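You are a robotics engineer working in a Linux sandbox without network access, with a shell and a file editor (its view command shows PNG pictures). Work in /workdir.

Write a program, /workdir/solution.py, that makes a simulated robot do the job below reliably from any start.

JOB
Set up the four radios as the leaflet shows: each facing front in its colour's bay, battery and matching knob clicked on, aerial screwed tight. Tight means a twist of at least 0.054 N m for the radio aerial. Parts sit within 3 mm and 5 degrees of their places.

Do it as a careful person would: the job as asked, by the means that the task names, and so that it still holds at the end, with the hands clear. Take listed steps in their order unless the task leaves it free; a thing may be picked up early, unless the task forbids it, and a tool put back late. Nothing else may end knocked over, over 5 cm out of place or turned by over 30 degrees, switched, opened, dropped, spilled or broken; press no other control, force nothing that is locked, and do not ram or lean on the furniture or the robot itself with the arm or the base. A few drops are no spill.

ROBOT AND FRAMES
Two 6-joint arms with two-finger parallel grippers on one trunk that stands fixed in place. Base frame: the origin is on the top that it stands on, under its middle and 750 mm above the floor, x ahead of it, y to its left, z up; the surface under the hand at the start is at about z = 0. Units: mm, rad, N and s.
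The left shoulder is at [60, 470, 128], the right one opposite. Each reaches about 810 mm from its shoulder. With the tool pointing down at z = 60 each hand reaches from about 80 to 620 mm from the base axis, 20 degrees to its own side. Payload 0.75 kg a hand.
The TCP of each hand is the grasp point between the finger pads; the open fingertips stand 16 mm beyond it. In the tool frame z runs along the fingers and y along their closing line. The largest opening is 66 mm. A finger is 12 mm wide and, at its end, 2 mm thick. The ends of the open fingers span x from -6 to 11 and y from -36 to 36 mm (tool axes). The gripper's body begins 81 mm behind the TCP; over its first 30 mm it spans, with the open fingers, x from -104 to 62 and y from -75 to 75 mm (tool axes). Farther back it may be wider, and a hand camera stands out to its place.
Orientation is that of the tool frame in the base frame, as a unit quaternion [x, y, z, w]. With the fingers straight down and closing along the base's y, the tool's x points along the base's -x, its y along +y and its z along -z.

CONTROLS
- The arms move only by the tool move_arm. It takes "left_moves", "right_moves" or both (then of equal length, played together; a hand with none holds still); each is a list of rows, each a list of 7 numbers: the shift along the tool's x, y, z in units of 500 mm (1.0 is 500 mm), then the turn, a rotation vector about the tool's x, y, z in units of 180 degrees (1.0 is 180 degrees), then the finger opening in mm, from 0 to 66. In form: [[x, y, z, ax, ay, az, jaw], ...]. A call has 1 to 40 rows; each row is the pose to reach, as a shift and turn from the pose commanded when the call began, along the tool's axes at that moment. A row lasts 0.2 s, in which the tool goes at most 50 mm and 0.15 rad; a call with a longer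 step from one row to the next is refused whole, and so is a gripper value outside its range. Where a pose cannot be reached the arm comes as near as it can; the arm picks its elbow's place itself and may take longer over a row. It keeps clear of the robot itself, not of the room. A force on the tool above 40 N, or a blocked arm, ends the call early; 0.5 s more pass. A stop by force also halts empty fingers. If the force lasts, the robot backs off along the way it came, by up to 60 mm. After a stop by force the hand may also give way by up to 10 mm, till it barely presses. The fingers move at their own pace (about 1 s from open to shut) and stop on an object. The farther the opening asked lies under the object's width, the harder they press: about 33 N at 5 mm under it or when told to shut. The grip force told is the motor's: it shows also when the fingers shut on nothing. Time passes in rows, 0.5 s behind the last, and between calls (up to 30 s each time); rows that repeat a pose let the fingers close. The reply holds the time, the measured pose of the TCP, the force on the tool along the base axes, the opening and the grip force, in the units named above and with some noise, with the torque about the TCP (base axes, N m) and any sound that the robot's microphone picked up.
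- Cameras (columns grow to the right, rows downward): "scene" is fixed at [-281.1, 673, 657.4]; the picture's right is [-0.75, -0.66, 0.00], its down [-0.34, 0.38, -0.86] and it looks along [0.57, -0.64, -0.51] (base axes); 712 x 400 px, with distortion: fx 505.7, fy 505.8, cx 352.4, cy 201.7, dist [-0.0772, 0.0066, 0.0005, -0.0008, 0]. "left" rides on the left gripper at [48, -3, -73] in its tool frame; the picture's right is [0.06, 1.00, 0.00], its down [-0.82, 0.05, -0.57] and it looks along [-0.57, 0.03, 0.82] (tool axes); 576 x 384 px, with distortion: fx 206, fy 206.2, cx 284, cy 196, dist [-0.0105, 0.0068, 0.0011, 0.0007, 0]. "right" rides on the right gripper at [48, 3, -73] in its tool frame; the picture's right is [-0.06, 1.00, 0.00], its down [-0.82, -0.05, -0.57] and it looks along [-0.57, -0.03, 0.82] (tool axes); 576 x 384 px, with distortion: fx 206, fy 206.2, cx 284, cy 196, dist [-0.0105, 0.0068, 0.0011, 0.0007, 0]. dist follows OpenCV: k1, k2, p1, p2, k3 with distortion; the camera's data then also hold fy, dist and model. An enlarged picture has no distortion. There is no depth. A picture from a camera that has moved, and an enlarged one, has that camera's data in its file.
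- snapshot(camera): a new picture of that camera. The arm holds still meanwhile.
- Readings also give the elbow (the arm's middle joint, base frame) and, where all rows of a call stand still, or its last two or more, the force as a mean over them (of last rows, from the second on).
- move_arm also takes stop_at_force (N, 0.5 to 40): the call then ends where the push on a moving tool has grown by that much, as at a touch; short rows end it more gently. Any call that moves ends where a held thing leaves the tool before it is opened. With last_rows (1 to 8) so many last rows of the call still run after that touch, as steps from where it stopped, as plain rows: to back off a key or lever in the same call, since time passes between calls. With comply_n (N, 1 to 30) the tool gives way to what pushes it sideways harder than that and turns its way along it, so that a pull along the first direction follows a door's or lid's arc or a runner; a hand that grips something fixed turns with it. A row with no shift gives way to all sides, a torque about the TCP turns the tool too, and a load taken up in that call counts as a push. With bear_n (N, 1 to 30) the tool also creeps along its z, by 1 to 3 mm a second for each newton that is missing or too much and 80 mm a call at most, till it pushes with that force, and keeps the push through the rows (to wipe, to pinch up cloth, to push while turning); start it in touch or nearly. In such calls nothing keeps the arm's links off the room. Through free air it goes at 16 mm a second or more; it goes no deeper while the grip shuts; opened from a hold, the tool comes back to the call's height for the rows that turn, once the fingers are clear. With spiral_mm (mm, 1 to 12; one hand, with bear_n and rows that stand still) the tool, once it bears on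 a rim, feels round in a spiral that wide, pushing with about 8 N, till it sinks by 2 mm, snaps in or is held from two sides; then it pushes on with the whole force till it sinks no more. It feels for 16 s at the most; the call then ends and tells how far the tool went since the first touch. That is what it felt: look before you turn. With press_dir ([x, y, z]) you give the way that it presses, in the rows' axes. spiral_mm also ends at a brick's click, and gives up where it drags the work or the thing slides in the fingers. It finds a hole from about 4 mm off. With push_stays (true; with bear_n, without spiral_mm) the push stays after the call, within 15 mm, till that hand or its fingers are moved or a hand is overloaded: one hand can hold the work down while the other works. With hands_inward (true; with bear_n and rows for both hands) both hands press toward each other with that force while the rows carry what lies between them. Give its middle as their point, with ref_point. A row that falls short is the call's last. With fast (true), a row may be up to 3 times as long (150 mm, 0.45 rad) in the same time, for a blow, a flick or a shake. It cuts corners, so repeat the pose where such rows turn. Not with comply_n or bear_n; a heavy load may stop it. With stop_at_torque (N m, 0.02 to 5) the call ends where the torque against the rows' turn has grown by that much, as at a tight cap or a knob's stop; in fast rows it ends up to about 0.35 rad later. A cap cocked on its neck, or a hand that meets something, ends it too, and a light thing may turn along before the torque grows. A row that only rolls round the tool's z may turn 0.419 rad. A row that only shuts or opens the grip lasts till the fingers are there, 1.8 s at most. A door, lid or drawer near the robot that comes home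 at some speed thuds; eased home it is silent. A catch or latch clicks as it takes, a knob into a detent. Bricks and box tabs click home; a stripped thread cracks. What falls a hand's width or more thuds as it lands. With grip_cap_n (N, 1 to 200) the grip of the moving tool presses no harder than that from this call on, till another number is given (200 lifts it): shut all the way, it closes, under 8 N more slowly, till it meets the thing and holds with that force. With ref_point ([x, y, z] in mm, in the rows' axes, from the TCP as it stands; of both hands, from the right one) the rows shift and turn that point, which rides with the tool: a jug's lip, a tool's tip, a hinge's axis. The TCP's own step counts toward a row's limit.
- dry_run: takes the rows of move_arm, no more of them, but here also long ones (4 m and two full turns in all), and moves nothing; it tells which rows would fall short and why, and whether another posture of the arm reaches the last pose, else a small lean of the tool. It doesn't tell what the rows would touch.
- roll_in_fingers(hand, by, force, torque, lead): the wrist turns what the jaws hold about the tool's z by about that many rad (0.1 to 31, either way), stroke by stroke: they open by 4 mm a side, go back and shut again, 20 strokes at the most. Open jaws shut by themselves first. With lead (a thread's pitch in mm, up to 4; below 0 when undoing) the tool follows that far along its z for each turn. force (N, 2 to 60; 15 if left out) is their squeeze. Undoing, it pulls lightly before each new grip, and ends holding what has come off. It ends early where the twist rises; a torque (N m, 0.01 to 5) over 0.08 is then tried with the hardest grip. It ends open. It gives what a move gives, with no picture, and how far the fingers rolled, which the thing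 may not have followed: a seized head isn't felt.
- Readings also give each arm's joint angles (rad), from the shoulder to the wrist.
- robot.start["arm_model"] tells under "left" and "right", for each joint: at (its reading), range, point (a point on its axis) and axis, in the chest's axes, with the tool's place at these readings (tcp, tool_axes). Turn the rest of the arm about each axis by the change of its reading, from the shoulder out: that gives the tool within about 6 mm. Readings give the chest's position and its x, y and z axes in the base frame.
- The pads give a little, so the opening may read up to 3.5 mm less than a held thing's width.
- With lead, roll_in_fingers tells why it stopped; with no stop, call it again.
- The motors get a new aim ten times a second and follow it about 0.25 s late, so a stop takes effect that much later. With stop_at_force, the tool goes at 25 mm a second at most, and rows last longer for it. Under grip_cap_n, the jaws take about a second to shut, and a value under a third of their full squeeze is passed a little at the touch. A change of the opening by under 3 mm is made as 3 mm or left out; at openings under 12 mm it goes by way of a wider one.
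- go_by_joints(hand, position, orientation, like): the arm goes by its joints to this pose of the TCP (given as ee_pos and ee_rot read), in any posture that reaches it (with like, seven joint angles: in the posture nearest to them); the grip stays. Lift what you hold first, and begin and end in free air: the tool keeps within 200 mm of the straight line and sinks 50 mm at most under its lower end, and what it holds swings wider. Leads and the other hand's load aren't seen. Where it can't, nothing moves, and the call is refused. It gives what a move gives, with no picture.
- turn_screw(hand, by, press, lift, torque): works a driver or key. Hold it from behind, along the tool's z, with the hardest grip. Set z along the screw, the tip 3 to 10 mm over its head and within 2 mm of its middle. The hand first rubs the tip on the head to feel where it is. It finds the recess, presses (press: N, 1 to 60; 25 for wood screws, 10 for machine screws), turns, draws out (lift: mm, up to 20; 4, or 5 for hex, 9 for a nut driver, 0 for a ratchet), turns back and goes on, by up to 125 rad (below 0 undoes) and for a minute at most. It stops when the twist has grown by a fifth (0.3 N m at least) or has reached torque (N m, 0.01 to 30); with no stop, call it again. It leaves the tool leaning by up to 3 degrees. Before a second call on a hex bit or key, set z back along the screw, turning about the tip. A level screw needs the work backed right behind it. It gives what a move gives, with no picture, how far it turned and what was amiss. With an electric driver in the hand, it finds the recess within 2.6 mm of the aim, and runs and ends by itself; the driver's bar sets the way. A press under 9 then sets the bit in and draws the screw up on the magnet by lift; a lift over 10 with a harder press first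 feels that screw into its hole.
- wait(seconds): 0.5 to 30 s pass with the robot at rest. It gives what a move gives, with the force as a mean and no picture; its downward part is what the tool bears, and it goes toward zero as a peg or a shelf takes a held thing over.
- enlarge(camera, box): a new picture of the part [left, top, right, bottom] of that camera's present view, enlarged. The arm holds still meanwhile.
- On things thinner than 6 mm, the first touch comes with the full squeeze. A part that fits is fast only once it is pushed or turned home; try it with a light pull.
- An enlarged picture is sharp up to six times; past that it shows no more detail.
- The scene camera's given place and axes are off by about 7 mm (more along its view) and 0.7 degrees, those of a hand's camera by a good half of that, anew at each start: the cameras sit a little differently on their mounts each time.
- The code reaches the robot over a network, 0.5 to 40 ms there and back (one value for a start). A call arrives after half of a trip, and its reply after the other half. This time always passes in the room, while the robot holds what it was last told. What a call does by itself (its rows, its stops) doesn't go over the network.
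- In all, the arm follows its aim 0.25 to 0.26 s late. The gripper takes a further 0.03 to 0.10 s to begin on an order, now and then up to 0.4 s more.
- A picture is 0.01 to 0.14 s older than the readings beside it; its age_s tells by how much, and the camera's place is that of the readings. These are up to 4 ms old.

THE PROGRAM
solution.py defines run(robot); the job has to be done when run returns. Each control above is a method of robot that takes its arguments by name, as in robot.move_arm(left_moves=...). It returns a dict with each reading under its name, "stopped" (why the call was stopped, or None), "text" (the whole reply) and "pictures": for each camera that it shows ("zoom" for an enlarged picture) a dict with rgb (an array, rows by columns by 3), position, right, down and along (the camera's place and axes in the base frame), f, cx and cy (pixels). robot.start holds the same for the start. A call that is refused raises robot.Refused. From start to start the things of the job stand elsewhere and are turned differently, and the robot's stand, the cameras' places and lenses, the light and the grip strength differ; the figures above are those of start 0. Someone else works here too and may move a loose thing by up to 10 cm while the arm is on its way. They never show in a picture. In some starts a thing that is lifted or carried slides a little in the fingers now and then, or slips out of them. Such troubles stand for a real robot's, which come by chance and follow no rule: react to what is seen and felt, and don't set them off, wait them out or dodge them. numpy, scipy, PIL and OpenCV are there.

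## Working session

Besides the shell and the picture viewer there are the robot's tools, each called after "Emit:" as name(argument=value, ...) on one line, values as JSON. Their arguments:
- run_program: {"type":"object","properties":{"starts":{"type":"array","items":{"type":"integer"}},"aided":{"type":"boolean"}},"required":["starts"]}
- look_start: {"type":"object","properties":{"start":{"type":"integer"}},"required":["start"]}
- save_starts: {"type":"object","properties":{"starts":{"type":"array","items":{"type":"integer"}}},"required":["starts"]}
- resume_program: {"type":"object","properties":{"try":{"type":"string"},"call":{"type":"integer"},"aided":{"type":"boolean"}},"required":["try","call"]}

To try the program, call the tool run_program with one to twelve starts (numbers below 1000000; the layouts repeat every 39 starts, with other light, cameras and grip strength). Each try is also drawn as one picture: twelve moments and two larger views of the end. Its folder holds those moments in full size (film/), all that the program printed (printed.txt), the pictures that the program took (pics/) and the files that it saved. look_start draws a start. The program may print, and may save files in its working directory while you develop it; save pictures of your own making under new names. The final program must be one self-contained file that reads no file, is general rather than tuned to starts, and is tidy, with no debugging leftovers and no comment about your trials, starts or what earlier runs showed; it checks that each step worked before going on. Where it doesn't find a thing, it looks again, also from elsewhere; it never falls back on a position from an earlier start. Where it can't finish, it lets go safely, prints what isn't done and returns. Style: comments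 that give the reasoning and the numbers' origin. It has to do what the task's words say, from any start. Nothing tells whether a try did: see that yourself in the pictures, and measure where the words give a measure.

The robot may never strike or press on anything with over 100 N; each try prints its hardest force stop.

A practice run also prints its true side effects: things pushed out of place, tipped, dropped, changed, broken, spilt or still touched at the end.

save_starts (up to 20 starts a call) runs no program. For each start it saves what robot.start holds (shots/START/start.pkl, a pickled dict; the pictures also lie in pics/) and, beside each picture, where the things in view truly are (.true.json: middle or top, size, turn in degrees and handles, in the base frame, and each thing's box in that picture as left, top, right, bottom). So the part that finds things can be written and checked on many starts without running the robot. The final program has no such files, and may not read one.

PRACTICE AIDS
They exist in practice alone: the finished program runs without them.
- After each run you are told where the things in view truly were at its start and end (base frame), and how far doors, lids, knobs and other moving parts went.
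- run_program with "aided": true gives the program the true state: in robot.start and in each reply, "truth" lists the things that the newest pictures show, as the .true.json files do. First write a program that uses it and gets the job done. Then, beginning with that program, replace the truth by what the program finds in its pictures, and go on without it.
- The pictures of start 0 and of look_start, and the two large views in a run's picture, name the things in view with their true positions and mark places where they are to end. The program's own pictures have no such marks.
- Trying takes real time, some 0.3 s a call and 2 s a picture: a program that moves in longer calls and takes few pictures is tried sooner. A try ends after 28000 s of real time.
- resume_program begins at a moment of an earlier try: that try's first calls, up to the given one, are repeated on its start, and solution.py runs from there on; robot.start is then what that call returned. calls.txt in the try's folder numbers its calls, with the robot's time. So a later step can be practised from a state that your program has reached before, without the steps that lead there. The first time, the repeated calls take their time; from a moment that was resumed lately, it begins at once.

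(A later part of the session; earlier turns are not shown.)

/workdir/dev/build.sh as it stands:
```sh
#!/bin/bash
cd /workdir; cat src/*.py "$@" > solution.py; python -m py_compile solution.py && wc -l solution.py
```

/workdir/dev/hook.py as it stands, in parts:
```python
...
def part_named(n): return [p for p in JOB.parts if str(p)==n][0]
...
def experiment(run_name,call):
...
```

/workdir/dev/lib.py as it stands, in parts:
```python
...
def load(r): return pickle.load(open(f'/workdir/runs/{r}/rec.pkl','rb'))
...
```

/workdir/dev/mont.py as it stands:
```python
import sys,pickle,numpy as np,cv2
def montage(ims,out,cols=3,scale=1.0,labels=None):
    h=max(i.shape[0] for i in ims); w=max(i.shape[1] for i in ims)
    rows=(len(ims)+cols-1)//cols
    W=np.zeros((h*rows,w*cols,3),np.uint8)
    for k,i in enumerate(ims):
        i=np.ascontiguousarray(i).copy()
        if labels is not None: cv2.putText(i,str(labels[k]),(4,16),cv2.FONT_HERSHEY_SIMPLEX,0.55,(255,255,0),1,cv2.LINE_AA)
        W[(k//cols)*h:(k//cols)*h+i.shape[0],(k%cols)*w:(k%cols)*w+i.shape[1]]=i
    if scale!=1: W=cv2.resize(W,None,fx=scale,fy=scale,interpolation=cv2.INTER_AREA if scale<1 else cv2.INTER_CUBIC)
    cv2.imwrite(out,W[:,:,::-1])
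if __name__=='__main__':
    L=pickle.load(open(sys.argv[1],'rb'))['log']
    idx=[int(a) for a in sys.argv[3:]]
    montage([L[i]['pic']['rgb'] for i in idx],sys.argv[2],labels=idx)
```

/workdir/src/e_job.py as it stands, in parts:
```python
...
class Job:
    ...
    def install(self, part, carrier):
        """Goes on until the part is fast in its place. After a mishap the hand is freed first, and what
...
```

```bash
cd /workdir; ls runs | tail -30; grep -n "install\|MISHAP\|push" runs/037_start47/log.txt | sed -n 1,60p | cut -c1-200
```

```text
030_start9
031_start1
031_start3
031_start4
031_start9
032_start0
033_start0
034_start1
034_start10
034_start6
034_start9
035_start39
035_start41
035_start44
035_start45
035_start49
035_start50
035_start52
035_start56
036_start45
037_start40
037_start42
037_start43
037_start46
037_start47
037_start48
037_start51
037_start53
037_start54
037_start55
3:[61] install red radio charger
25:[99] install green radio charger
47:[138] install yellow radio charger
69:[180] install blue radio charger
91:[219] install battery red radio
112:[262]      push [-0.5 -0.7  0.8] [-0.2  0.  -0.1] steps 8 Fmax 22 lat 3 F [-0.6 -2.4 11.4] True
114:[266] install battery yellow radio
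135:[310]      push [-0.9 -0.7  0.6] [-0.1  0.2  0. ] steps 7 Fmax 19 lat 2 F [-0.1 -1.5 14.1] True
137:[314] install battery green radio
158:[355]      push [  0.4   0.  -13.5] [0.  0.1 0.1] steps 6 Fmax 21 lat 7 F [-1.1  5.8 -4.2] False
164:[365]   MISHAP the battery is not where it was __init__ secure
274:[783]   MISHAP the battery was not found find g
275:[786]   MISHAP the battery could not be fitted; the battery is not where it was; the battery was not found install _install
276:[786] install battery blue radio
302:[829]      push [-0.2 -1.6  0. ] [-0.2  0.1 -0.1] steps 7 Fmax 22 lat 6 F [-0.5  4.2 -3.7] True
304:[832] install green knob green radio
321:[874]      push [ 0.3 -1.   0.5] [-0.5  0.2 -0. ] steps 7 Fmax 22 lat 3 F [0.3 0.4 4.3] True
323:[878] install blue knob blue radio
340:[916]      push [0.7 0.8 0.5] [0.3 0.2 0. ] steps 7 Fmax 27 lat 5 F [ 1.2 -1.  -2.4] True
342:[919] install red knob red radio
344:[926]   MISHAP the red knob is not where it was __init__ pick
373:[1031]      push [ 0.2 -0.7  0.4] [ 0.   0.3 -0.1] steps 6 Fmax 21 lat 3 F [ 0.2 -0.4  4.7] True
375:[1035] install yellow knob yellow radio
394:[1074]      push [ 0.8 -0.5  0.9] [ 0.9  0.  -0.1] steps 6 Fmax 18 lat 10 F [-1.5  3.1  0.1] True
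396:[1077] install aerial red radio
435:[1144] install aerial yellow radio
476:[1213] install aerial green radio
513:[1279] install aerial blue radio
```

```bash
cd /workdir; grep -n "install\|MISHAP\|push" runs/037_start55/log.txt | sed -n 1,60p | cut -c1-200; ls runs/037_start55
```

```text
3:[56] install red radio charger
31:[123] install green radio charger
53:[162] install yellow radio charger
76:[199] install blue radio charger
104:[274] install battery green radio
126:[317]      push [ 0.5  0.1 -0.2] [ 0.2 -0.2 -0.2] steps 9 Fmax 20 lat 10 F [-0.9 -1.4 -4.3] True
128:[320] install battery blue radio
149:[363]      push [-1.4 -0.8  0.1] [-0.3  0.4 -0.2] steps 8 Fmax 23 lat 4 F [ 1.3 -0.1 16.9] True
151:[368] install battery red radio
177:[412]      push [ 1.7 -2.3 -0.2] [-0.3 -0.5 -0.2] steps 7 Fmax 29 lat 7 F [-1.4  2.1 -1.4] True
179:[415] install battery yellow radio
206:[459]      push [ -3.2   0.3 -14.7] [ 0.2  0.6 -0.8] steps 5 Fmax 22 lat 3 F [ 0.5 -2.5 10.7] False
212:[469]   MISHAP the battery is not where it was __init__ secure
296:[829]   MISHAP the battery was not found find g
297:[832]   MISHAP the battery could not be fitted; the battery is not where it was; the battery was not found install _install
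298:[832] install green knob green radio
317:[868]      push [-0.3  0.3 -0.6] [-0.2  0.2  0. ] steps 2 Fmax 12 lat 4 F [-2.1 -2.9  9.2] True
319:[873] install blue knob blue radio
338:[906]      push [-0.3  0.1 -1.2] [-0.1 -0.2  0. ] steps 2 Fmax 2 lat 3 F [-0.6 -2.5 -0.7] True
340:[909] install red knob red radio
346:[926]   MISHAP the red knob is not where it was __init__ dropped
371:[1005]      push [0.4 0.2 1.4] [ 0.1 -0.2  0.3] steps 6 Fmax 14 lat 4 F [ 1.  -1.1  2.5] True
373:[1008] install yellow knob yellow radio
390:[1045]      push [ 0.5 -0.1  1.2] [0.1 0.1 0.3] steps 8 Fmax 25 lat 6 F [-1.   2.8 -2.7] True
392:[1048] install aerial green radio
425:[1108] install aerial blue radio
460:[1171] install aerial red radio
494:[1237] install aerial yellow radio
calls.txt
film
film.png
log.txt
pics
printed.txt
rec.pkl
solution.py
states.pkl
```

```bash
cd /workdir; sed -n 155,166p runs/037_start47/log.txt | cut -c1-200; sed -n 203,213p runs/037_start55/log.txt | cut -c1-200; sed -n 350,366p runs/037_start47/calls.txt | cut -c1-160
cat > dev/x16.py <<'EOF'
@experiment('037_start47',358)
def _(job,arm):
    part=[p for p in job.parts if p.name=='battery' and p.home is not None and not p.is_done][0]
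    job.install(part,part.home)
    print(part.is_done)
EOF
dev/build.sh dev/hook.py dev/x16.py; cat runs/037_start47/printed.txt | head; ls -la runs/037_start47/ | head
```

```text
[348]     sight 76 battery held sup 0.88 n 106 d [ 0.5 -0.1 -0.2 -0.  -0.3 -0.3]
[349]     sight 77 green radio  sup 0.90 n 103 d [-0.2  0.3  0.1 -0.1  0.2 -0.5]
[349]    rel [-0.1  1.1 14.8  0.4  0.2]
[355]      push [  0.4   0.  -13.5] [0.  0.1 0.1] steps 6 Fmax 21 lat 7 F [-1.1  5.8 -4.2] False
[361]     sight 78 green radio  sup 0.93 n 174 d [-0.5 -0.2 -0.2  0.1 -0.   0.4]
[362]     sight 79 battery  sup 0.45 n 51 d [-7.8 -9.9 -0.2  0.   0.  -0.7]
[363]     sight 80 battery  sup 0.31 n 80 d [10.9 -2.6 -0.1  0.  -0.  -0.2]
[364]     sight 81 battery  sup 0.51 n 77 d [-10.3   1.9  -0.3   0.    0.   -0.4]
[365]     sight 82 battery  sup 0.44 n 93 d [11.8 -1.3 -0.4 -0.   0.  -0.4]
[365]   MISHAP the battery is not where it was __init__ secure
[375]      not allowed [165.8 -58.4 264.6] [  0.   0. -10.]
[376]      not allowed [166.4 -65.3 264.6] [  0.   0. -10.]
[453]     sight 96 battery held sup 0.77 n 134 d [ 1.6 -2.1  0.1 -1.9 -1.   0.4]
[454]     sight 97 yellow radio  sup 0.94 n 98 d [ 0.6  0.9  0.2  0.1  0.  -0.2]
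[454]    rel [ 2.   4.6 15.9  2.2 -4.8]
[459]      push [ -3.2   0.3 -14.7] [ 0.2  0.6 -0.8] steps 5 Fmax 22 lat 3 F [ 0.5 -2.5 10.7] False
[465]     sight 98 yellow radio  sup 0.91 n 165 d [-2.7  0.1 -0.3 -0.2  0.1  0.5]
[466]     sight 99 battery  sup 0.46 n 63 d [ 5.5 -3.9  0.   0.1  0.   5.9]
[467]     sight 100 battery  sup 0.45 n 66 d [ 4.3 -5.9 -0.   0.   0.   7.6]
[468]     sight 101 battery  sup 0.38 n 76 d [ 6.3 -5.2  0.   0.1  0.1 11.3]
[469]     sight 102 battery  sup 0.37 n 67 d [ 0.8 -6.1 -0.   0.1 -0.  -4.2]
[469]   MISHAP the battery is not where it was __init__ secure
[484]   IDENT 3 views merit 0.45 [327.2 -64.   58. ] tilt 86
350 432.5 s move_arm
351 433.2 s move_arm
352 433.9 s move_arm
353 434.7 s move_arm
354 435.4 s move_arm
355 436.1 s move_arm
356 438.1 s move_arm
357 439.9 s move_arm
358 440.8 s move_arm
359 446.4 s move_arm
360 452.2 s move_arm
361 452.2 s enlarge
362 452.3 s enlarge
363 452.4 s enlarge
364 452.5 s enlarge
365 452.6 s enlarge
366 453.6 s move_arm
2186 solution.py
the battery could not be fitted; the battery is not where it was; the battery was not found
Not done: green radio's battery
total 244796
drwxr-xr-x  4 agent agent      4096 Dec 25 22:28 .
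drwxr-xr-x 95 agent agent      4096 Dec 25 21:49 ..
-rw-r--r--  1 agent agent     28773 Jan  1  1970 calls.txt
drwxr-xr-x  2 agent agent      4096 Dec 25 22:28 film
-rw-r--r--  1 agent agent   1445207 Jan  1  1970 film.png
-rw-r--r--  1 agent agent     38358 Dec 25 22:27 log.txt
drwxr-xr-x  2 agent agent     28672 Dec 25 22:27 pics
-rw-r--r--  1 agent agent       124 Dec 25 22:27 printed.txt
-rw-r--r--  1 agent agent 238137247 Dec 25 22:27 rec.pkl
```

Emit:
resume_program(try="037_start47", call=358, aided=true)

```text
start 47: the program ran to its end; ended at 466 s after 19 calls; force stops 0; side effects: none; picture: runs/038_start47/film.png
truly, at the start (base frame, mm): radio charger middle [231.0, -46.0, 17.0], turned 167.0 degrees; red crew radio middle [383.0, -373.0, 63.0], turned -90.0 degrees; yellow crew radio middle [367.0, 372.0, 63.0], turned -90.0 degrees; green crew radio middle [382.0, -253.0, 63.0], turned -90.0 degrees; blue crew radio middle [367.0, 252.0, 63.0], turned -90.0 degrees; radio battery middle [312.0, -373.0, 55.0], turned -90.0 degrees; red channel knob middle [223.0, 344.0, 18.0], turned -90.0 degrees; radio aerial middle [239.0, -345.0, 40.0], turned -90.0 degrees; radio battery middle [297.0, 372.0, 55.0], turned -90.0 degrees; yellow channel knob middle [207.0, 208.0, 18.0], turned -40.0 degrees; radio aerial middle [223.0, 400.0, 40.0], turned -90.0 degrees; radio battery middle [312.0, -253.0, 55.0], turned -90.0 degrees; green channel knob middle [239.0, -401.0, 18.0], turned -90.0 degrees; radio aerial middle [238.0, -225.0, 40.0], turned -90.0 degrees; radio battery middle [297.0, 252.0, 55.0], turned -90.0 degrees; blue channel knob middle [238.0, -281.0, 18.0], turned -90.0 degrees
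truly, at the end (base frame, mm): radio charger middle [231.0, -46.0, 17.0], turned 167.0 degrees; red crew radio middle [342.0, -86.0, 66.0], turned 167.0 degrees; yellow crew radio middle [266.0, -69.0, 66.0], turned 167.0 degrees; green crew radio middle [189.0, -51.0, 66.0], turned 167.0 degrees; blue crew radio middle [114.0, -34.0, 66.0], turned 167.0 degrees; radio battery middle [263.0, -80.0, 64.0], turned 167.0 degrees; red channel knob middle [223.0, 344.0, 18.0], turned -90.0 degrees; radio aerial middle [239.0, -345.0, 40.0], turned -90.0 degrees; radio battery middle [187.0, -62.0, 64.0], turned 167.0 degrees; yellow channel knob middle [207.0, 208.0, 18.0], turned -40.0 degrees; radio aerial middle [223.0, 400.0, 40.0], turned -90.0 degrees; radio battery middle [339.0, -98.0, 64.0], turned 166.0 degrees; green channel knob middle [239.0, -401.0, 18.0], turned -90.0 degrees; radio aerial middle [238.0, -225.0, 40.0], turned -90.0 degrees; radio battery middle [297.0, 252.0, 55.0], turned -90.0 degrees; blue channel knob middle [238.0, -281.0, 18.0], turned -90.0 degrees
True
```

```bash
cd /workdir; cat runs/038_start47/log.txt | cut -c1-200; cd dev; cat ps.py | head -40; python ps.py 038 2>&1 | tail -20
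```

```text
[358] install battery green radio
[361]     sight 0 green radio  sup 0.92 n 175 d [-0.5 -0.1 -0.2  0.1  0.   0.4]
[368]     glide [ -0.4  -0.1 -14.4] [-0.8 -0.1  0.2] [0.4 0.6 7. ]
[373]   !! move_arm ['heard: snap']
[375]      push [-1.1  1.3 -0.3] [0.4 0.  0.2] steps 7 Fmax 28 lat 4 F [-0.3 -2.3 -1.3] True
[377]   done battery [0. 0. 0. 0. 0. 0.]
from lib import *
import re
A={'battery':[],'knob':[]}
for d in sorted(glob.glob('/workdir/runs/035*')+glob.glob('/workdir/runs/037*')):
    run=os.path.basename(d);st,log,_=load(run);cur=None
    for l in open(d+'/log.txt'):
        m=re.match(r'\[(\d+)\] install (.*)',l)
        if m: cur='battery' if m[2].startswith('battery') else 'knob'
        m=re.match(r'\[(\d+)\] +push \[(.*?)\].*steps (\d+) Fmax (\d+) lat (\d+).*(True|False)',l)
        if m:
            e,n=int(m[1]),int(m[3]);s='left' if 'left_moves' in log[e-1][1] else 'right'
            F=[log[i][2][s+'_wrist_force'][2] for i in range(e-n,e-1)];z=[log[i][2][s+'_ee_pos'][2] for i in range(e-n,e-1)]
            sn=next((k for k in range(n) if 'snap' in log[e-n+k][2]['text']),None)
            A[cur].append((run[-2:],m[6],F,z,sn,float(m[2].split()[2])))
for k,v in A.items():
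    pk=np.array([max(F[:sn+1]) if sn is not None else 99 for _,_,F,z,sn,_ in v]);print(k,len(v),'peak up to the snap',np.quantile(pk,[0,.1,.25,.5,.75,.9,.95]),'end height',np.quantile([-x[5] for x in v],[0,.1,.5,.9]))
    for r,ok,F,z,sn,h in sorted(v,key=lambda x:-max(x[2][:(x[4] or 99)+1]))[:7]+[x for x in v if x[1]=='False']: print('  ',r,ok,' '.join('%.0f@%.0f%s'%(f,y-z[0],'*'*(i==sn)) for i,(f,y) in enumerate(zip(F,z))))
battery 72 peak up to the snap [ 9.6  12.21 14.4  16.15 19.35 21.99 24.16] end height [-1.   -0.6  -0.1   0.38]
   42 True 4@0 7@-0 12@-2 14@-2 10@-13 25@-15*
   45 False 13@0 16@-0 17@-0 24@-0
   56 True -0@0 6@-1 7@-2 13@-3 13@-3 9@-13 23@-16*
   40 True 6@0 13@-1 13@-1 8@-12 23@-14*
   49 True 9@0 15@-1 14@-1 9@-10 22@-14*
   55 False 0@0 9@0 14@0 22@-0
   44 True 6@0 12@-1 9@-11 22@-14*
   45 False 13@0 16@-0 17@-0 24@-0
   47 False -2@0 6@-0 10@-1 18@-2 21@-2
   55 False 0@0 9@0 14@0 22@-0
knob 62 peak up to the snap [10.3  14.94 17.1  19.75 99.   99.   99.  ] end height [-21.2   -2.78  -0.65   0.4 ]
   47 True -2@0 2@-0 7@-2 9@-2 16@-2 27@-4*
   51 True -2@0 1@-3 5@-3 15@-4 17@-5 25@-6
   51 True -0@0 4@-0 10@-0 16@-1 23@-2*
   52 True -1@0 3@-1 14@-1 22@-2*
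   39 True 0@0 2@-2 7@-2 16@-3 21@-4*
   47 True 2@0 5@-1 10@-1 15@-1 21@-2*
   52 True -1@0 4@-1 10@-1 17@-2 21@-3*
```

```bash
cd /workdir; sed -n 179,206p runs/037_start55/log.txt | cut -c1-200; sed -n 458,466p runs/037_start55/calls.txt
cat > dev/x16.py <<'EOF'
@experiment('037_start55',462)
def _(job,arm):
    part=[p for p in job.parts if p.name=='battery' and p.home is not None and not p.is_done][0]
    job.install(part,part.home)
    print(part.is_done)
EOF
dev/build.sh dev/hook.py dev/x16.py
```

```text
[415] install battery yellow radio
[419]     sight 86 battery  sup 0.93 n 109 d [ 1.  -0.1  2.6  0.5  0.1 -0.4]
[426]     glide [-0.7 -0.3  0.1] [-0.1  0.2  0.3] [0.7 0.1 2.5]
[429]     sight 87 battery held sup 0.77 n 137 d [ 0.1  2.   1.2  0.4 -0.   0.3]
[429]   picked True left battery w 51.1 [ 4.   0.1 85.3]
[433]     sight 88 battery held sup 0.80 n 137 d [ 0.1  0.1  0.1 -0.  -0.1  0. ]
[434]     sight 89 yellow radio  sup 1.00 n 44 d [ 2.1  0.  -0.7 -0.   0.  -0.5]
[434]    rel [-0.2  5.7 95.6 -0.6  0.7]
[436]     sight 90 battery held sup 0.78 n 137 d [-0.   0.1 -0.   0.   0.  -0. ]
[437]     sight 91 yellow radio  sup 0.97 n 40 d [-0.1 -0.2 -0.1  0.  -0.  -0. ]
[437]    rel [ 0.1  4.3 55.4  0.  -0. ]
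[440]     glide [ 0.5 -1.8 -0.3] [-0.3 -0.1 -0.1] [ 4.3 -5.6  0.2]
[441]     sight 92 battery held sup 0.79 n 137 d [-0. -0.  0. -0.  0. -0.]
[442]     sight 93 yellow radio  sup 0.95 n 43 d [ 0.3 -0.2  0.3  0.  -0.   0.1]
[442]    rel [-1.8 -0.4 45.1 -0.1  0.3]
[447]     glide [-0.5 -0.3 -3.5] [ 0.   0.5 -0.1] [ 1.3 -2.5  4.2]
[448]   !! move_arm ['the left tool went since the first touch: [-1.3, 5.6, -13.2]', 'stopped in row 3 (left hand): it sank and bears again, or is held from two sides; the commanded pose is now the me
[448]      press 6 {'spiral_mm': 2} tip [317.1  34.1  39.4] F [-1.   0.7  2.8] w 51.1 t 520.7
[449]      press 6 {} tip [317.6  33.8  39.2] F [0.1 0.7 8.8] w 51.1 t 523.6
[450]     sight 94 battery held sup 0.74 n 111 d [-0.2 -1.3  0.1 -1.   0.1  0.1]
[451]     sight 95 yellow radio  sup 0.98 n 84 d [-0.5 -0.4  0.4 -0.   0.3  0.4]
[451]    rel [-1.1  1.1 21.3  1.5 -3.1]
[452]   !! move_arm ['the left tool went since the first touch: [2.6, -1.3, -5.4]']
[452]      press 6 {'spiral_mm': 2} tip [322.9  31.7  34. ] F [-1.   2.9  0. ] w 51.1 t 541.8
[453]     sight 96 battery held sup 0.77 n 134 d [ 1.6 -2.1  0.1 -1.9 -1.   0.4]
[454]     sight 97 yellow radio  sup 0.94 n 98 d [ 0.6  0.9  0.2  0.1  0.  -0.2]
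[454]    rel [ 2.   4.6 15.9  2.2 -4.8]
[459]      push [ -3.2   0.3 -14.7] [ 0.2  0.6 -0.8] steps 5 Fmax 22 lat 3 F [ 0.5 -2.5 10.7] False
458 545.0 s move_arm
459 545.7 s move_arm
460 546.5 s move_arm
461 547.6 s move_arm
462 549.4 s move_arm
463 550.3 s move_arm
464 557.8 s move_arm
465 557.8 s enlarge
466 558.0 s enlarge
2186 solution.py
```

Emit:
resume_program(try="037_start55", call=462, aided=true)

```text
start 55: the program ran to its end; ended at 571 s after 18 calls; force stops 0; side effects: none; picture: runs/039_start55/film.png
truly, at the start (base frame, mm): radio charger middle [293.0, -9.0, 17.0], turned -93.0 degrees; red crew radio middle [367.0, -372.0, 63.0], turned -90.0 degrees; yellow crew radio middle [367.0, 372.0, 63.0], turned -90.0 degrees; green crew radio middle [367.0, -252.0, 63.0], turned -90.0 degrees; blue crew radio middle [367.0, 252.0, 63.0], turned -90.0 degrees; radio battery middle [297.0, -372.0, 55.0], turned -90.0 degrees; red channel knob middle [223.0, 344.0, 18.0], turned -90.0 degrees; radio aerial middle [223.0, -344.0, 40.0], turned -90.0 degrees; radio battery middle [297.0, 372.0, 55.0], turned -90.0 degrees; radio aerial middle [223.0, 400.0, 40.0], turned -90.0 degrees; radio battery middle [297.0, -252.0, 55.0], turned -90.0 degrees; green channel knob middle [223.0, -400.0, 18.0], turned -90.0 degrees; radio aerial middle [223.0, -224.0, 40.0], turned -90.0 degrees; radio battery middle [297.0, 252.0, 55.0], turned -90.0 degrees; blue channel knob middle [223.0, -280.0, 18.0], turned -90.0 degrees; crew radio leaflet middle [527.0, 5.0, 133.0], turned -92.0 degrees
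truly, at the end (base frame, mm): radio charger middle [293.0, -9.0, 17.0], turned -93.0 degrees; red crew radio middle [313.0, 107.0, 66.0], turned -93.0 degrees; yellow crew radio middle [309.0, 30.0, 66.0], turned -93.0 degrees; green crew radio middle [304.0, -49.0, 66.0], turned -93.0 degrees; blue crew radio middle [301.0, -126.0, 66.0], turned -93.0 degrees; radio battery middle [312.0, -127.0, 64.0], turned -94.0 degrees; red channel knob middle [223.0, 344.0, 18.0], turned -90.0 degrees; radio aerial middle [223.0, -344.0, 40.0], turned -90.0 degrees; radio battery middle [324.0, 107.0, 64.0], turned -93.0 degrees; radio aerial middle [223.0, 400.0, 40.0], turned -90.0 degrees; radio battery middle [316.0, -50.0, 64.0], turned -94.0 degrees; green channel knob middle [223.0, -400.0, 18.0], turned -90.0 degrees; radio aerial middle [223.0, -224.0, 40.0], turned -90.0 degrees; radio battery middle [320.0, 29.0, 64.0], turned -93.0 degrees; blue channel knob middle [223.0, -280.0, 18.0], turned -90.0 degrees; crew radio leaflet middle [527.0, 5.0, 133.0], turned -92.0 degrees
True
```

```bash
cd /workdir; awk -F'[][]' '$2>=560 && $2<=760' runs/037_start53/log.txt | grep -v "not allowed" | cut -c1-200 | head -50
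cat > dev/x16.py <<'EOF'
@experiment('037_start53',659)
def _(job,arm):
    part=part_named('yellow knob')
    job.install(part,part_named('yellow radio'))
    print(part.is_done)
EOF
dev/build.sh dev/hook.py dev/x16.py
```

```text
[563]     glide [-0.8 -0.3 -0.5] [-0.2 -0.  -0.2] [-0.3 -1.   1.9]
[566]     sight 113 red knob held sup 0.77 n 79 d [ 0.3 -0.1  0.1  0.2 -0.  -0. ]
[566]   picked True left red knob w 16.1 [ 3.7  0.1 19.4]
[570]     sight 114 red knob held sup 0.80 n 79 d [-0.   0.   0.   0.1  0.1 -0. ]
[582]      landed [0.1 0.8 0.9] [ 0.2 -0.1  0.3] F [0.2 6.9 3.8]
[592]     sight 115 red knob  sup 1.00 n 79 d [-1.1  2.2 -0.   0.   0.  -0. ]
[598]     glide [-2.6  1.2  0.7] [0.3 0.1 0.4] [-0.5 -0.4  1.2]
[601]     sight 116 red knob held sup 0.82 n 79 d [ 0.1 -0.5 -0.1  0.   0.2  0. ]
[601]   picked True right red knob w 15.6 [ 1.8  0.  18.6]
[605]     sight 117 red knob held sup 0.80 n 79 d [ 0.   0.1 -0.  -0.  -0.2  0. ]
[606]     sight 118 red radio  sup 0.84 n 139 d [-0.4  2.7  0.4 -0.  -0.1  0.2]
[606]    rel [ 0.2 -1.8 19.9  0.8 -0.3]
[607]     glide [-0.1  0.7 -1.1] [ 0.3 -0.3 -0.1] [2.3 4.1 1.4]
[608]     sight 119 red knob held sup 0.82 n 79 d [ 0.   0.  -0.  -0.1 -0.1  0. ]
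[609]     sight 120 red radio  sup 0.88 n 151 d [ 0.1 -0.   0.3 -0.   0.   0.2]
[609]    rel [-0.6  0.6 18.3  0.3 -0.3]
[614]     glide [-0.2 -0.6 -3.4] [-0.4  0.7 -0.4] [3.6 4.1 3.8]
[615]   !! move_arm ['the right tool went since the first touch: [0.4, 0.6, -1.2]', 'heard: snap', 'stopped in row 3 (right hand): it sank and bears again, or is held from two sides; the commanded pos
[615]      press 6 {'spiral_mm': 2} tip [344.9 -45.2 109.9] F [0.2 0.7 4.7] w 15.6 t 835.8
[616]     sight 121 red knob held sup 0.82 n 79 d [-0.   0.2 -0.1  0.3 -0.2  0. ]
[617]     sight 122 red radio  sup 0.81 n 123 d [ 0.  -0.4  0.3  0.3 -0.2  0.4]
[617]    rel [-0.  -1.1 -1.5 -2.8  1.2]
[619]      push [ 0.9  1.8 -0.3] [-0.1  0.4 -0.1] steps 2 Fmax -3 lat 4 F [-2.3 -3.2 -3.2] True
[622]   done red knob [0. 0. 0. 0. 0. 0.]
[622] install yellow knob yellow radio
[626]     sight 123 yellow knob  sup 0.99 n 78 d [ 1.3 -1.7  1.1 -0.  -0.   0. ]
[633]     glide [-0.5 -0.4 -0.5] [ 0.1 -0.3  0.1] [ 0.4 -0.1  2.2]
[636]     sight 124 yellow knob held sup 0.74 n 78 d [-0.3  0.7  0.1  0.1  0.   0. ]
[636]   picked True left yellow knob w 15.6 [ 2.9  0.1 19. ]
[637]   !! move_arm ['stopped in row 7 (left hand): the held thing left the tool; the commanded pose is now the measured one']
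[637]   MISHAP the yellow knob is not where it was __init__ dropped
[658]   IDENT 4 views merit 0.97 [258.5 244.   20.9] tilt 179
[658]   FOUND AGAIN yellow knob [258.5 244.   20.9] tilt 179 yaw 0 buried 0.0
[660]   MISHAP the yellow knob lies where it cannot be taken plan_turn g
[665]   MISHAP the yellow knob lies where it cannot be taken plan_turn g
[670]   MISHAP the yellow knob lies where it cannot be taken plan_turn g
[675]   MISHAP the yellow knob lies where it cannot be taken plan_turn g
[680]   MISHAP the yellow knob lies where it cannot be taken plan_turn g
[683]   MISHAP the yellow knob could not be fitted; the yellow knob is not where it was; the yellow knob lies where it cannot be taken install _install
[683] install aerial red radio
[687]     sight 125 aerial  sup 0.97 n 62 d [ 0.9  2.2  1.   0.   0.  -0. ]
[694]     glide [ 0.1  0.4 -0.4] [-0.  -0.1  0.3] [0.3 0.5 1. ]
[697]     sight 126 aerial held sup 0.84 n 64 d [ 0.2  0.4  0.1  1.  -0.4 -0. ]
[697]   picked True right aerial w 12.9 [ 0.2  0.1 35.4]
[701]     sight 127 aerial held sup 0.98 n 64 d [ 0.1 -0.1 -0.8 -0.3 -0.2 -0. ]
[702]     sight 128 red radio  sup 0.95 n 116 d [ 0.7  1.  -0.5 -0.1  0.1 -1.6]
[702]    rel [-0.7 -1.6 17.9  0.4 -1.2]
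[703]     glide [-0.7  1.1 -2.1] [ 0.5 -0.7 -0.3] [4.5 5.3 1.4]
[704]     sight 129 aerial held sup 0.97 n 64 d [-0.   0.  -0.1 -0.   0.1  0. ]
[705]     sight 130 red radio  sup 0.95 n 136 d [ 0.  -0.1 -0.2 -0.   0.   0.3]
2186 solution.py
```

Emit:
resume_program(try="037_start53", call=659, aided=true)

```text
start 53: the program ran to its end; ended at 1125 s after 148 calls; force stops 0; side effects: none; picture: runs/040_start53/film.png
truly, at the start (base frame, mm): radio charger middle [249.0, -10.0, 17.0], turned 161.0 degrees; red crew radio middle [364.0, -373.0, 63.0], turned -92.0 degrees; yellow crew radio middle [367.0, 372.0, 63.0], turned -90.0 degrees; green crew radio middle [368.0, -253.0, 63.0], turned -92.0 degrees; blue crew radio middle [367.0, 252.0, 63.0], turned -90.0 degrees; radio battery middle [294.0, -371.0, 55.0], turned -92.0 degrees; red channel knob middle [223.0, 344.0, 18.0], turned -90.0 degrees; radio aerial middle [221.0, -341.0, 40.0], turned -92.0 degrees; radio battery middle [297.0, 372.0, 55.0], turned -90.0 degrees; yellow channel knob middle [223.0, 224.0, 18.0], turned -90.0 degrees; radio aerial middle [223.0, 400.0, 40.0], turned -90.0 degrees; radio battery middle [297.0, -251.0, 55.0], turned -92.0 degrees; green channel knob middle [220.0, -397.0, 18.0], turned -92.0 degrees; radio aerial middle [224.0, -221.0, 40.0], turned -92.0 degrees; radio battery middle [297.0, 252.0, 55.0], turned -90.0 degrees; blue channel knob middle [231.0, -259.0, 18.0], turned -124.0 degrees
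truly, at the end (base frame, mm): radio charger middle [249.0, -10.0, 17.0], turned 161.0 degrees; red crew radio middle [355.0, -61.0, 66.0], turned 161.0 degrees; yellow crew radio middle [281.0, -36.0, 66.0], turned 162.0 degrees; green crew radio middle [207.0, -11.0, 66.0], turned 161.0 degrees; blue crew radio middle [133.0, 14.0, 66.0], turned 161.0 degrees; radio battery middle [277.0, -47.0, 64.0], turned 162.0 degrees; red channel knob middle [345.0, -48.0, 119.0], turned 31.0 degrees; radio aerial middle [221.0, -341.0, 40.0], turned -92.0 degrees; radio battery middle [203.0, -22.0, 64.0], turned 161.0 degrees; yellow channel knob middle [271.0, -23.0, 119.0], turned 23.0 degrees; radio aerial middle [223.0, 400.0, 40.0], turned -90.0 degrees; radio battery middle [351.0, -72.0, 64.0], turned 161.0 degrees; green channel knob middle [197.0, 2.0, 119.0], turned 95.0 degrees; radio aerial middle [224.0, -221.0, 40.0], turned -92.0 degrees; radio battery middle [130.0, 4.0, 64.0], turned 162.0 degrees; blue channel knob middle [123.0, 27.0, 119.0], turned 30.0 degrees
True
```

```bash
cd /workdir; cat runs/040_start53/log.txt | grep -v "not allowed" | cut -c1-220 | head -70
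```

```text
[659] install yellow knob yellow radio
[663]   TURN yellow knob left merit 13.6 open 30.5 pick z [-6.4 -0.  -7.7] x up 0.64 goal [273.5 120.    8.5] tilt 90 z [-7.6  0.  -6.5]
[667]     sight 0 yellow knob  sup 0.91 n 74 d [ 1.7 -0.3  2.1 -1.9 -3.9 -0. ]
[690]      landed [ 0.6 -0.2 -3. ] [-0.6 -0.   0.1] F [1.4 0.8 9.7]
[693]     sight 1 yellow knob held sup 0.89 n 75 d [ 0.4  0.  -0.1 -0.2  0.6  0. ]
[697]     sight 2 yellow knob held sup 0.93 n 75 d [ 0.1 -0.  -0.2  0.   0.7  0. ]
[705]      landed [ 0.1  1.  -1.8] [-0.3  0.5  0.4] F [-0.1  2.2  6.2]
[717]   TURN yellow knob right merit 12.4 open 30.5 pick z [ 6.4 -0.  -7.7] x up 0.64 goal [ 100. -195.    0.] tilt 0 z [ 6.6 -3.8 -6.4]
[720]     sight 3 yellow knob  sup 0.98 n 81 d [ 0.4 -1.2  2.9  0.3 -0.6  0. ]
[744]      landed [-0.2 -1.1  3.3] [-0.1  1.1 -0.3] F [-0.1 -7.2  4.3]
[747]     sight 4 yellow knob held sup 0.92 n 79 d [ 0.8  0.  -0.5 -0.1 -0.2  0. ]
[752]     sight 5 yellow knob held sup 1.00 n 79 d [-0.5  0.1 -0.1 -0.  -0.   0. ]
[760]      landed [ 0.5 -0.3 -0.7] [-0.5 -0.4  0.4] F [-0.5 -3.6  6.1]
[770]     sight 6 yellow knob  sup 1.00 n 78 d [-0.9 -0.7  0.  -0.  -0.   0. ]
[777]     glide [ 0.3  0.2 -0.5] [-0.2 -0.5  0.4] [ 0.2 -0.3  1.9]
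[780]     sight 7 yellow knob held sup 0.84 n 79 d [-0.1  0.1 -0.  -0.2  0.1 -0. ]
[780]   picked True right yellow knob w 15.4 [ 2.4 -0.1 19.2]
[784]     sight 8 yellow knob held sup 0.86 n 79 d [ 0.1 -0.1 -0.  -0.1  0.3  0. ]
[785]     sight 9 yellow radio  sup 0.91 n 140 d [-0.4  2.4  0.3  0.  -0.1  0.5]
[785]    rel [-0.1 -2.2 21.1  0.5  1.2]
[786]     glide [ 1.  -1.1 -1.2] [ 0.5 -0.4 -0. ] [2.6 4.7 0.9]
[787]     sight 10 yellow knob held sup 0.88 n 78 d [-0.   0.  -0.  -0.   0.1  0. ]
[788]     sight 11 yellow radio  sup 0.96 n 141 d [-0.1 -0.1  0.1 -0.  -0.   0.1]
[788]    rel [ 1.4 -0.7 18.7  0.5  1. ]
[793]     glide [-0.2 -0.1 -2.1] [-0.4  0.9 -0.1] [2.8 3.7 1. ]
[794]      press 6 {} tip [271.2 -21.2 111.4] F [1.4 2.7 5.7] w 15.4 t 1114.9
[795]     sight 12 yellow knob held sup 0.81 n 78 d [-0.  -0.  -0.  -0.1  0.1  0. ]
[796]     sight 13 yellow radio  sup 0.97 n 124 d [0.1 0.  0.1 0.  0.  0.1]
[796]    rel [-0.3 -0.8  0.4 -1.3 -2.5]
[801]   !! move_arm ['heard: snap']
[803]      push [0.3 0.2 0.8] [-0.8  0.4  0.3] steps 7 Fmax 18 lat 6 F [3.6 4.5 7.9] True
[807]   done yellow knob [0. 0. 0. 0. 0. 0.]
```

```bash
cd /workdir/dev; cat lib.py | head -60; cat tr.py
```

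```text
import pickle,sys,glob,os
sys.path.insert(0,'/workdir/dev')
from mont import montage
for _f in sorted(glob.glob('/workdir/src/*.py')): exec(compile(open(_f).read(),_f,'exec'))
np.set_printoptions(suppress=True,linewidth=220,precision=2)
def load(r): return pickle.load(open(f'/workdir/runs/{r}/rec.pkl','rb'))
class FakeRobot:
    def __init__(s,st): s.start=st
def draw(view,pts,col=(255,0,255),im=None,k=1):
    if im is None: im=cv2.resize(np.clip(view.image*150,0,255).astype(np.uint8),None,fx=k,fy=k,interpolation=cv2.INTER_CUBIC)
    for u,v in pts:
        if -5<u<view.size[0]+5 and -5<v<view.size[1]+5: cv2.circle(im,(int(round(((u+.5)*k-.5)*16)),int(round(((v+.5)*k-.5)*16))),9,col,-1,cv2.LINE_AA,4)
    return im
def overlay(view,items,others=(),k=1):
    im=draw(view,[],k=k)
    for part,T in items:
        P=view.outline(part,T,others)[0];draw(view,view.pixels(apply(T,P)),im=im,k=k)
    return im
def truth_of(st,log):
    th={}
    for r in [st]+[l[2] for l in log]:
        for t in r.get('truth') or []: th.setdefault((t['name'],round(t['centre'][0]/20),round(t['centre'][1]/20)),t)
    return list(th.values())
SH=dict(radio=RADIO,battery=BATTERY,knob=KNOB,aerial=AERIAL,charger=CHARGER,board=BOARD)
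def revive(st,log,n):
    arm=Arm(FakeRobot(st),n['side']);arm.cal=n['cal'];arm.white=n['white'];arm.q=n['q'];arm.width=n['width']
    v=View(arm,list(log[n['idx']][2]['pictures'].values())[0]);p=Part(n['name'],SH[n['name']],n['colour'],n['T']);p.buried=n['buried']
    O=[]
    for a,c,T,h in n['others']: o=Part(a,SH[a],c,T);o.in_hand=h;O.append(o)
    return v,p,O
# truth of things matching a word near the hand, call by call
from lib import *
run,a,b,word=sys.argv[1],int(sys.argv[2]),int(sys.argv[3]),sys.argv[4]
st,log,notes=load(run);p=None
for i in range(a,b):
    n,k,r=log[i]
    if n=='move_arm':
        side='left' if 'left_moves' in k else 'right';p=np.array(r[side+'_ee_pos']);rows=k[side+'_moves']
        h=f"{len(rows)}r dz {-rows[-1][2]*500:.0f} jaw {rows[-1][6]:.0f} { {x:y for x,y in k.items() if 'moves' not in x} or ''} {p.round(0)} w {r[side+'_gripper_width']} F {r[side+'_wrist_force']}"
    else: h=n
    if p is None: continue
    T=[t for t in r.get('truth') or [] if any(w in t['name'] for w in word.split(',')) and np.linalg.norm((t['centre']-p)[:2])<(float(sys.argv[5]) if len(sys.argv)>5 else 45)]
    print(i,h,[(t['name'].split()[-1][0],*map(int,t['centre']),int(t['yaw']),t.get('tilt')) for t in T])
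```

```bash
cd /workdir/dev; cat > as.py <<'EOF'
from lib import *
import re
out=[]
for d in sorted(glob.glob('/workdir/runs/035*')+glob.glob('/workdir/runs/037*')):
    run=os.path.basename(d);st,log,_=load(run);cur=None;pressed=False
    for l in open(d+'/log.txt'):
        m=re.match(r'\[(\d+)\] install (.*)',l)
        if m: cur=m[2].startswith('aerial');pressed=False
        if not cur: continue
        if 'glide' in l or 'press' in l: last=l
        m=re.match(r'\[(\d+)\] +rel \[(.*?)\]',l)
        if m:
            v=[float(x) for x in m[2].split()]
            if v[2]<13:
                i=int(m[1])-1
                mv=[r for n,k,r in log[:i] if n=='move_arm'][-1];k=[k for n,k,r in log[:i] if n=='move_arm'][-1]
                s='left' if 'left_moves' in k else 'right';p=np.array(mv[s+'_ee_pos'])
                T=[t for t in log[i][2].get('truth') or [] if 'aerial' in t['name'] and np.linalg.norm((t['centre']-p)[:2])<40]
                R=[t for t in log[i][2].get('truth') or [] if 'crew radio' in t['name'] and np.linalg.norm((t['centre']-p)[:2])<45]
                out.append((v[2],run,i,v,[round(t['centre'][2],1) for t in T],[round(t['centre'][2],1) for t in R],'spiral' in last,'press' in last))
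for o in sorted(out): print(*o[1:])
EOF
python as.py
```

```text
035_start45 1112 [0.8, 11.0, 1.3, 5.8, -4.5] [142.0] [66.0] True True
037_start55 1141 [0.5, -4.5, 2.9, 0.3, -0.4] [144.0] [66.0] False True
035_start39 683 [0.2, -0.2, 3.1, 0.3, 0.0] [144.0] [66.0] False False
037_start54 725 [-0.5, -0.8, 3.1, 0.3, 0.0] [144.0] [66.0] False False
035_start49 789 [0.3, 1.0, 3.2, 0.2, -0.2] [144.0] [65.0] False False
037_start42 748 [0.4, -0.4, 3.2, 0.5, -0.4] [144.0] [66.0] True True
037_start53 778 [0.2, -0.5, 3.2, 0.2, -0.1] [145.0] [66.0] False False
037_start55 1076 [0.5, 0.0, 3.2, 0.2, 0.1] [144.0] [66.0] False False
035_start45 1258 [-0.4, 0.6, 3.3, -0.0, -0.2] [144.0] [66.0] False True
037_start46 666 [0.0, -1.5, 3.3, 0.0, 0.1] [144.0] [66.0] False True
035_start50 886 [0.3, 1.9, 3.4, 0.2, -0.4] [144.0] [66.0] False False
037_start46 730 [-0.1, -1.3, 3.4, -0.4, 0.1] [145.0] [66.0] False False
037_start54 853 [-0.6, -2.6, 3.5, -0.4, -1.2] [144.0] [66.0] True True
035_start41 695 [0.1, -0.7, 3.6, 0.1, 0.1] [145.0] [66.0] True True
035_start50 752 [1.0, 1.0, 3.6, 0.4, 0.0] [144.0] [66.0] False False
037_start42 815 [-0.0, 0.7, 3.6, -0.0, -0.2] [144.0] [65.0] False False
037_start42 878 [0.6, 1.3, 3.6, -0.2, -0.1] [] [66.0] False False
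037_start53 712 [-0.2, -1.1, 3.6, 0.4, -0.1] [144.0] [66.0] False True
035_start45 1126 [0.4, 0.0, 3.7, -0.1, -0.0] [145.0] [66.0] False True
035_start45 1192 [-0.2, 0.6, 3.7, 0.3, -0.1] [144.0] [66.0] False False
037_start40 618 [0.5, -0.5, 3.7, 0.1, -0.1] [144.0] [66.0] False True
037_start40 697 [0.4, -0.3, 3.7, -0.3, -0.0] [145.0] [66.0] False False
037_start42 679 [0.5, 0.3, 3.7, 0.3, -0.1] [144.0] [66.0] False False
037_start53 916 [-0.6, -2.0, 3.7, 0.2, -0.9] [144.0] [66.0] False True
035_start41 767 [0.4, -1.1, 3.8, 0.7, -0.1] [144.0] [66.0] True True
035_start44 683 [0.3, 0.1, 3.8, 0.4, -0.2] [144.0] [66.0] True True
035_start44 750 [-0.1, -0.3, 3.8, 0.3, -0.3] [144.0] [66.0] False False
037_start43 846 [0.5, -0.3, 3.8, 0.2, -1.0] [] [66.0] False False
037_start54 663 [-0.6, -0.3, 3.8, 0.4, -0.3] [144.0] [66.0] False False
037_start54 791 [-0.8, -1.7, 3.8, -0.5, -0.3] [144.0] [66.0] False True
035_start39 753 [-0.1, -0.8, 3.9, 0.5, -0.4] [144.0] [66.0] False True
035_start41 899 [1.2, -0.9, 3.9, -0.3, -0.4] [145.0] [66.0] True True
035_start44 881 [0.0, 0.2, 3.9, 0.2, -0.3] [] [65.0] True True
035_start45 1048 [-0.1, -0.0, 3.9, 0.6, -0.0] [144.0] [66.0] False True
035_start49 711 [0.7, 0.6, 3.9, 0.5, -0.8] [144.0] [66.0] True True
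035_start49 853 [0.5, 1.5, 3.9, -0.3, 0.4] [] [66.0] True True
035_start52 1106 [0.4, 1.0, 3.9, 0.2, -1.0] [] [66.0] True True
035_start56 754 [-0.1, -0.1, 3.9, 0.1, -0.5] [144.0] [66.0] False True
037_start40 826 [0.1, 0.6, 3.9, -0.0, -0.8] [] [66.0] False False
037_start48 694 [0.1, -0.5, 3.9, 0.6, -0.3] [144.0] [66.0] True True
035_start39 821 [0.6, 0.1, 4.0, 0.4, -0.5] [144.0] [66.0] False True
035_start44 820 [-0.0, 0.5, 4.0, 0.1, -0.3] [144.0] [66.0] False True
035_start49 635 [0.2, 0.5, 4.0, 0.6, -0.2] [144.0] [66.0] True True
035_start50 952 [0.4, 1.8, 4.0, 0.2, -1.1] [] [66.0] True True
035_start56 612 [0.2, -0.4, 4.0, 0.2, -0.3] [144.0] [65.0] True True
035_start56 819 [-0.4, -0.0, 4.0, 0.1, -0.5] [144.0] [66.0] False True
037_start40 763 [0.3, 0.5, 4.0, 0.0, -0.5] [144.0] [65.0] False True
037_start43 649 [0.6, -0.6, 4.0, 0.5, -0.1] [144.0] [66.0] True True
037_start43 717 [0.2, -0.5, 4.0, 0.5, -0.3] [144.0] [66.0] True True
037_start43 789 [0.8, -0.2, 4.0, 0.1, -0.7] [144.0] [66.0] False True
035_start50 823 [0.7, 0.8, 4.1, 0.9, -0.3] [144.0] [66.0] False True
037_start53 851 [-0.6, -1.8, 4.1, -0.2, -0.9] [145.0] [66.0] True True
035_start39 883 [0.3, -0.3, 4.2, -0.7, -1.1] [] [66.0] True True
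035_start41 833 [1.1, -0.8, 4.2, 0.1, -0.0] [144.0] [66.0] False True
037_start48 907 [0.5, 0.1, 4.2, -0.1, -1.3] [] [66.0] False True
037_start51 606 [0.8, -1.2, 4.2, 0.4, -0.6] [144.0] [66.0] False True
037_start51 677 [0.9, -0.5, 4.2, 0.4, -0.2] [144.0] [66.0] True True
037_start55 1205 [0.5, 0.0, 4.2, 0.3, -0.7] [144.0] [66.0] False True
037_start55 1265 [0.4, -0.1, 4.2, 0.4, -0.5] [] [66.0] False True
035_start52 900 [0.8, 0.4, 4.3, 1.1, -0.2] [144.0] [66.0] True True
037_start46 1139 [0.7, -1.8, 4.3, 0.4, 0.1] [145.0] [66.0] False True
037_start48 759 [0.4, 0.3, 4.3, 0.2, -0.9] [144.0] [66.0] False True
035_start56 679 [0.3, -0.2, 4.4, 0.4, -0.3] [144.0] [66.0] True True
037_start47 1179 [0.4, -0.7, 4.4, 0.8, -0.1] [144.0] [66.0] False True
037_start48 625 [-0.0, -0.5, 4.4, 0.5, -0.4] [145.0] [66.0] True True
037_start51 745 [1.2, -0.9, 4.4, 0.1, -0.5] [144.0] [66.0] False True
037_start51 814 [1.4, -0.3, 4.4, -0.2, 0.4] [] [66.0] False True
035_start52 1046 [0.4, -0.2, 4.5, 2.1, -2.0] [144.0] [66.0] True True
035_start52 978 [0.5, 1.0, 4.6, 0.7, -0.2] [144.0] [66.0] False True
037_start47 1249 [1.4, -1.0, 4.6, 0.9, -1.3] [144.0] [66.0] True True
037_start46 800 [0.8, -2.0, 4.7, 0.2, -0.5] [144.0] [66.0] False True
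037_start47 1109 [0.6, -0.5, 4.7, 0.9, -0.0] [144.0] [66.0] False True
037_start47 1310 [0.8, 0.6, 4.7, -0.7, -0.3] [] [66.0] False True
037_start48 616 [-0.1, -0.1, 5.0, 0.8, -0.3] [144.0] [66.0] False True
035_start52 965 [0.6, 0.1, 5.2, 1.8, -0.5] [144.0] [66.0] False True
037_start46 1129 [0.2, 0.1, 5.4, 1.6, -0.1] [144.0] [66.0] False True
037_start48 620 [0.1, 0.2, 8.3, -0.2, -0.7] [148.0] [70.0] False False
037_start46 1133 [0.6, -2.4, 8.6, 1.1, 0.5] [148.0] [70.0] False False
```

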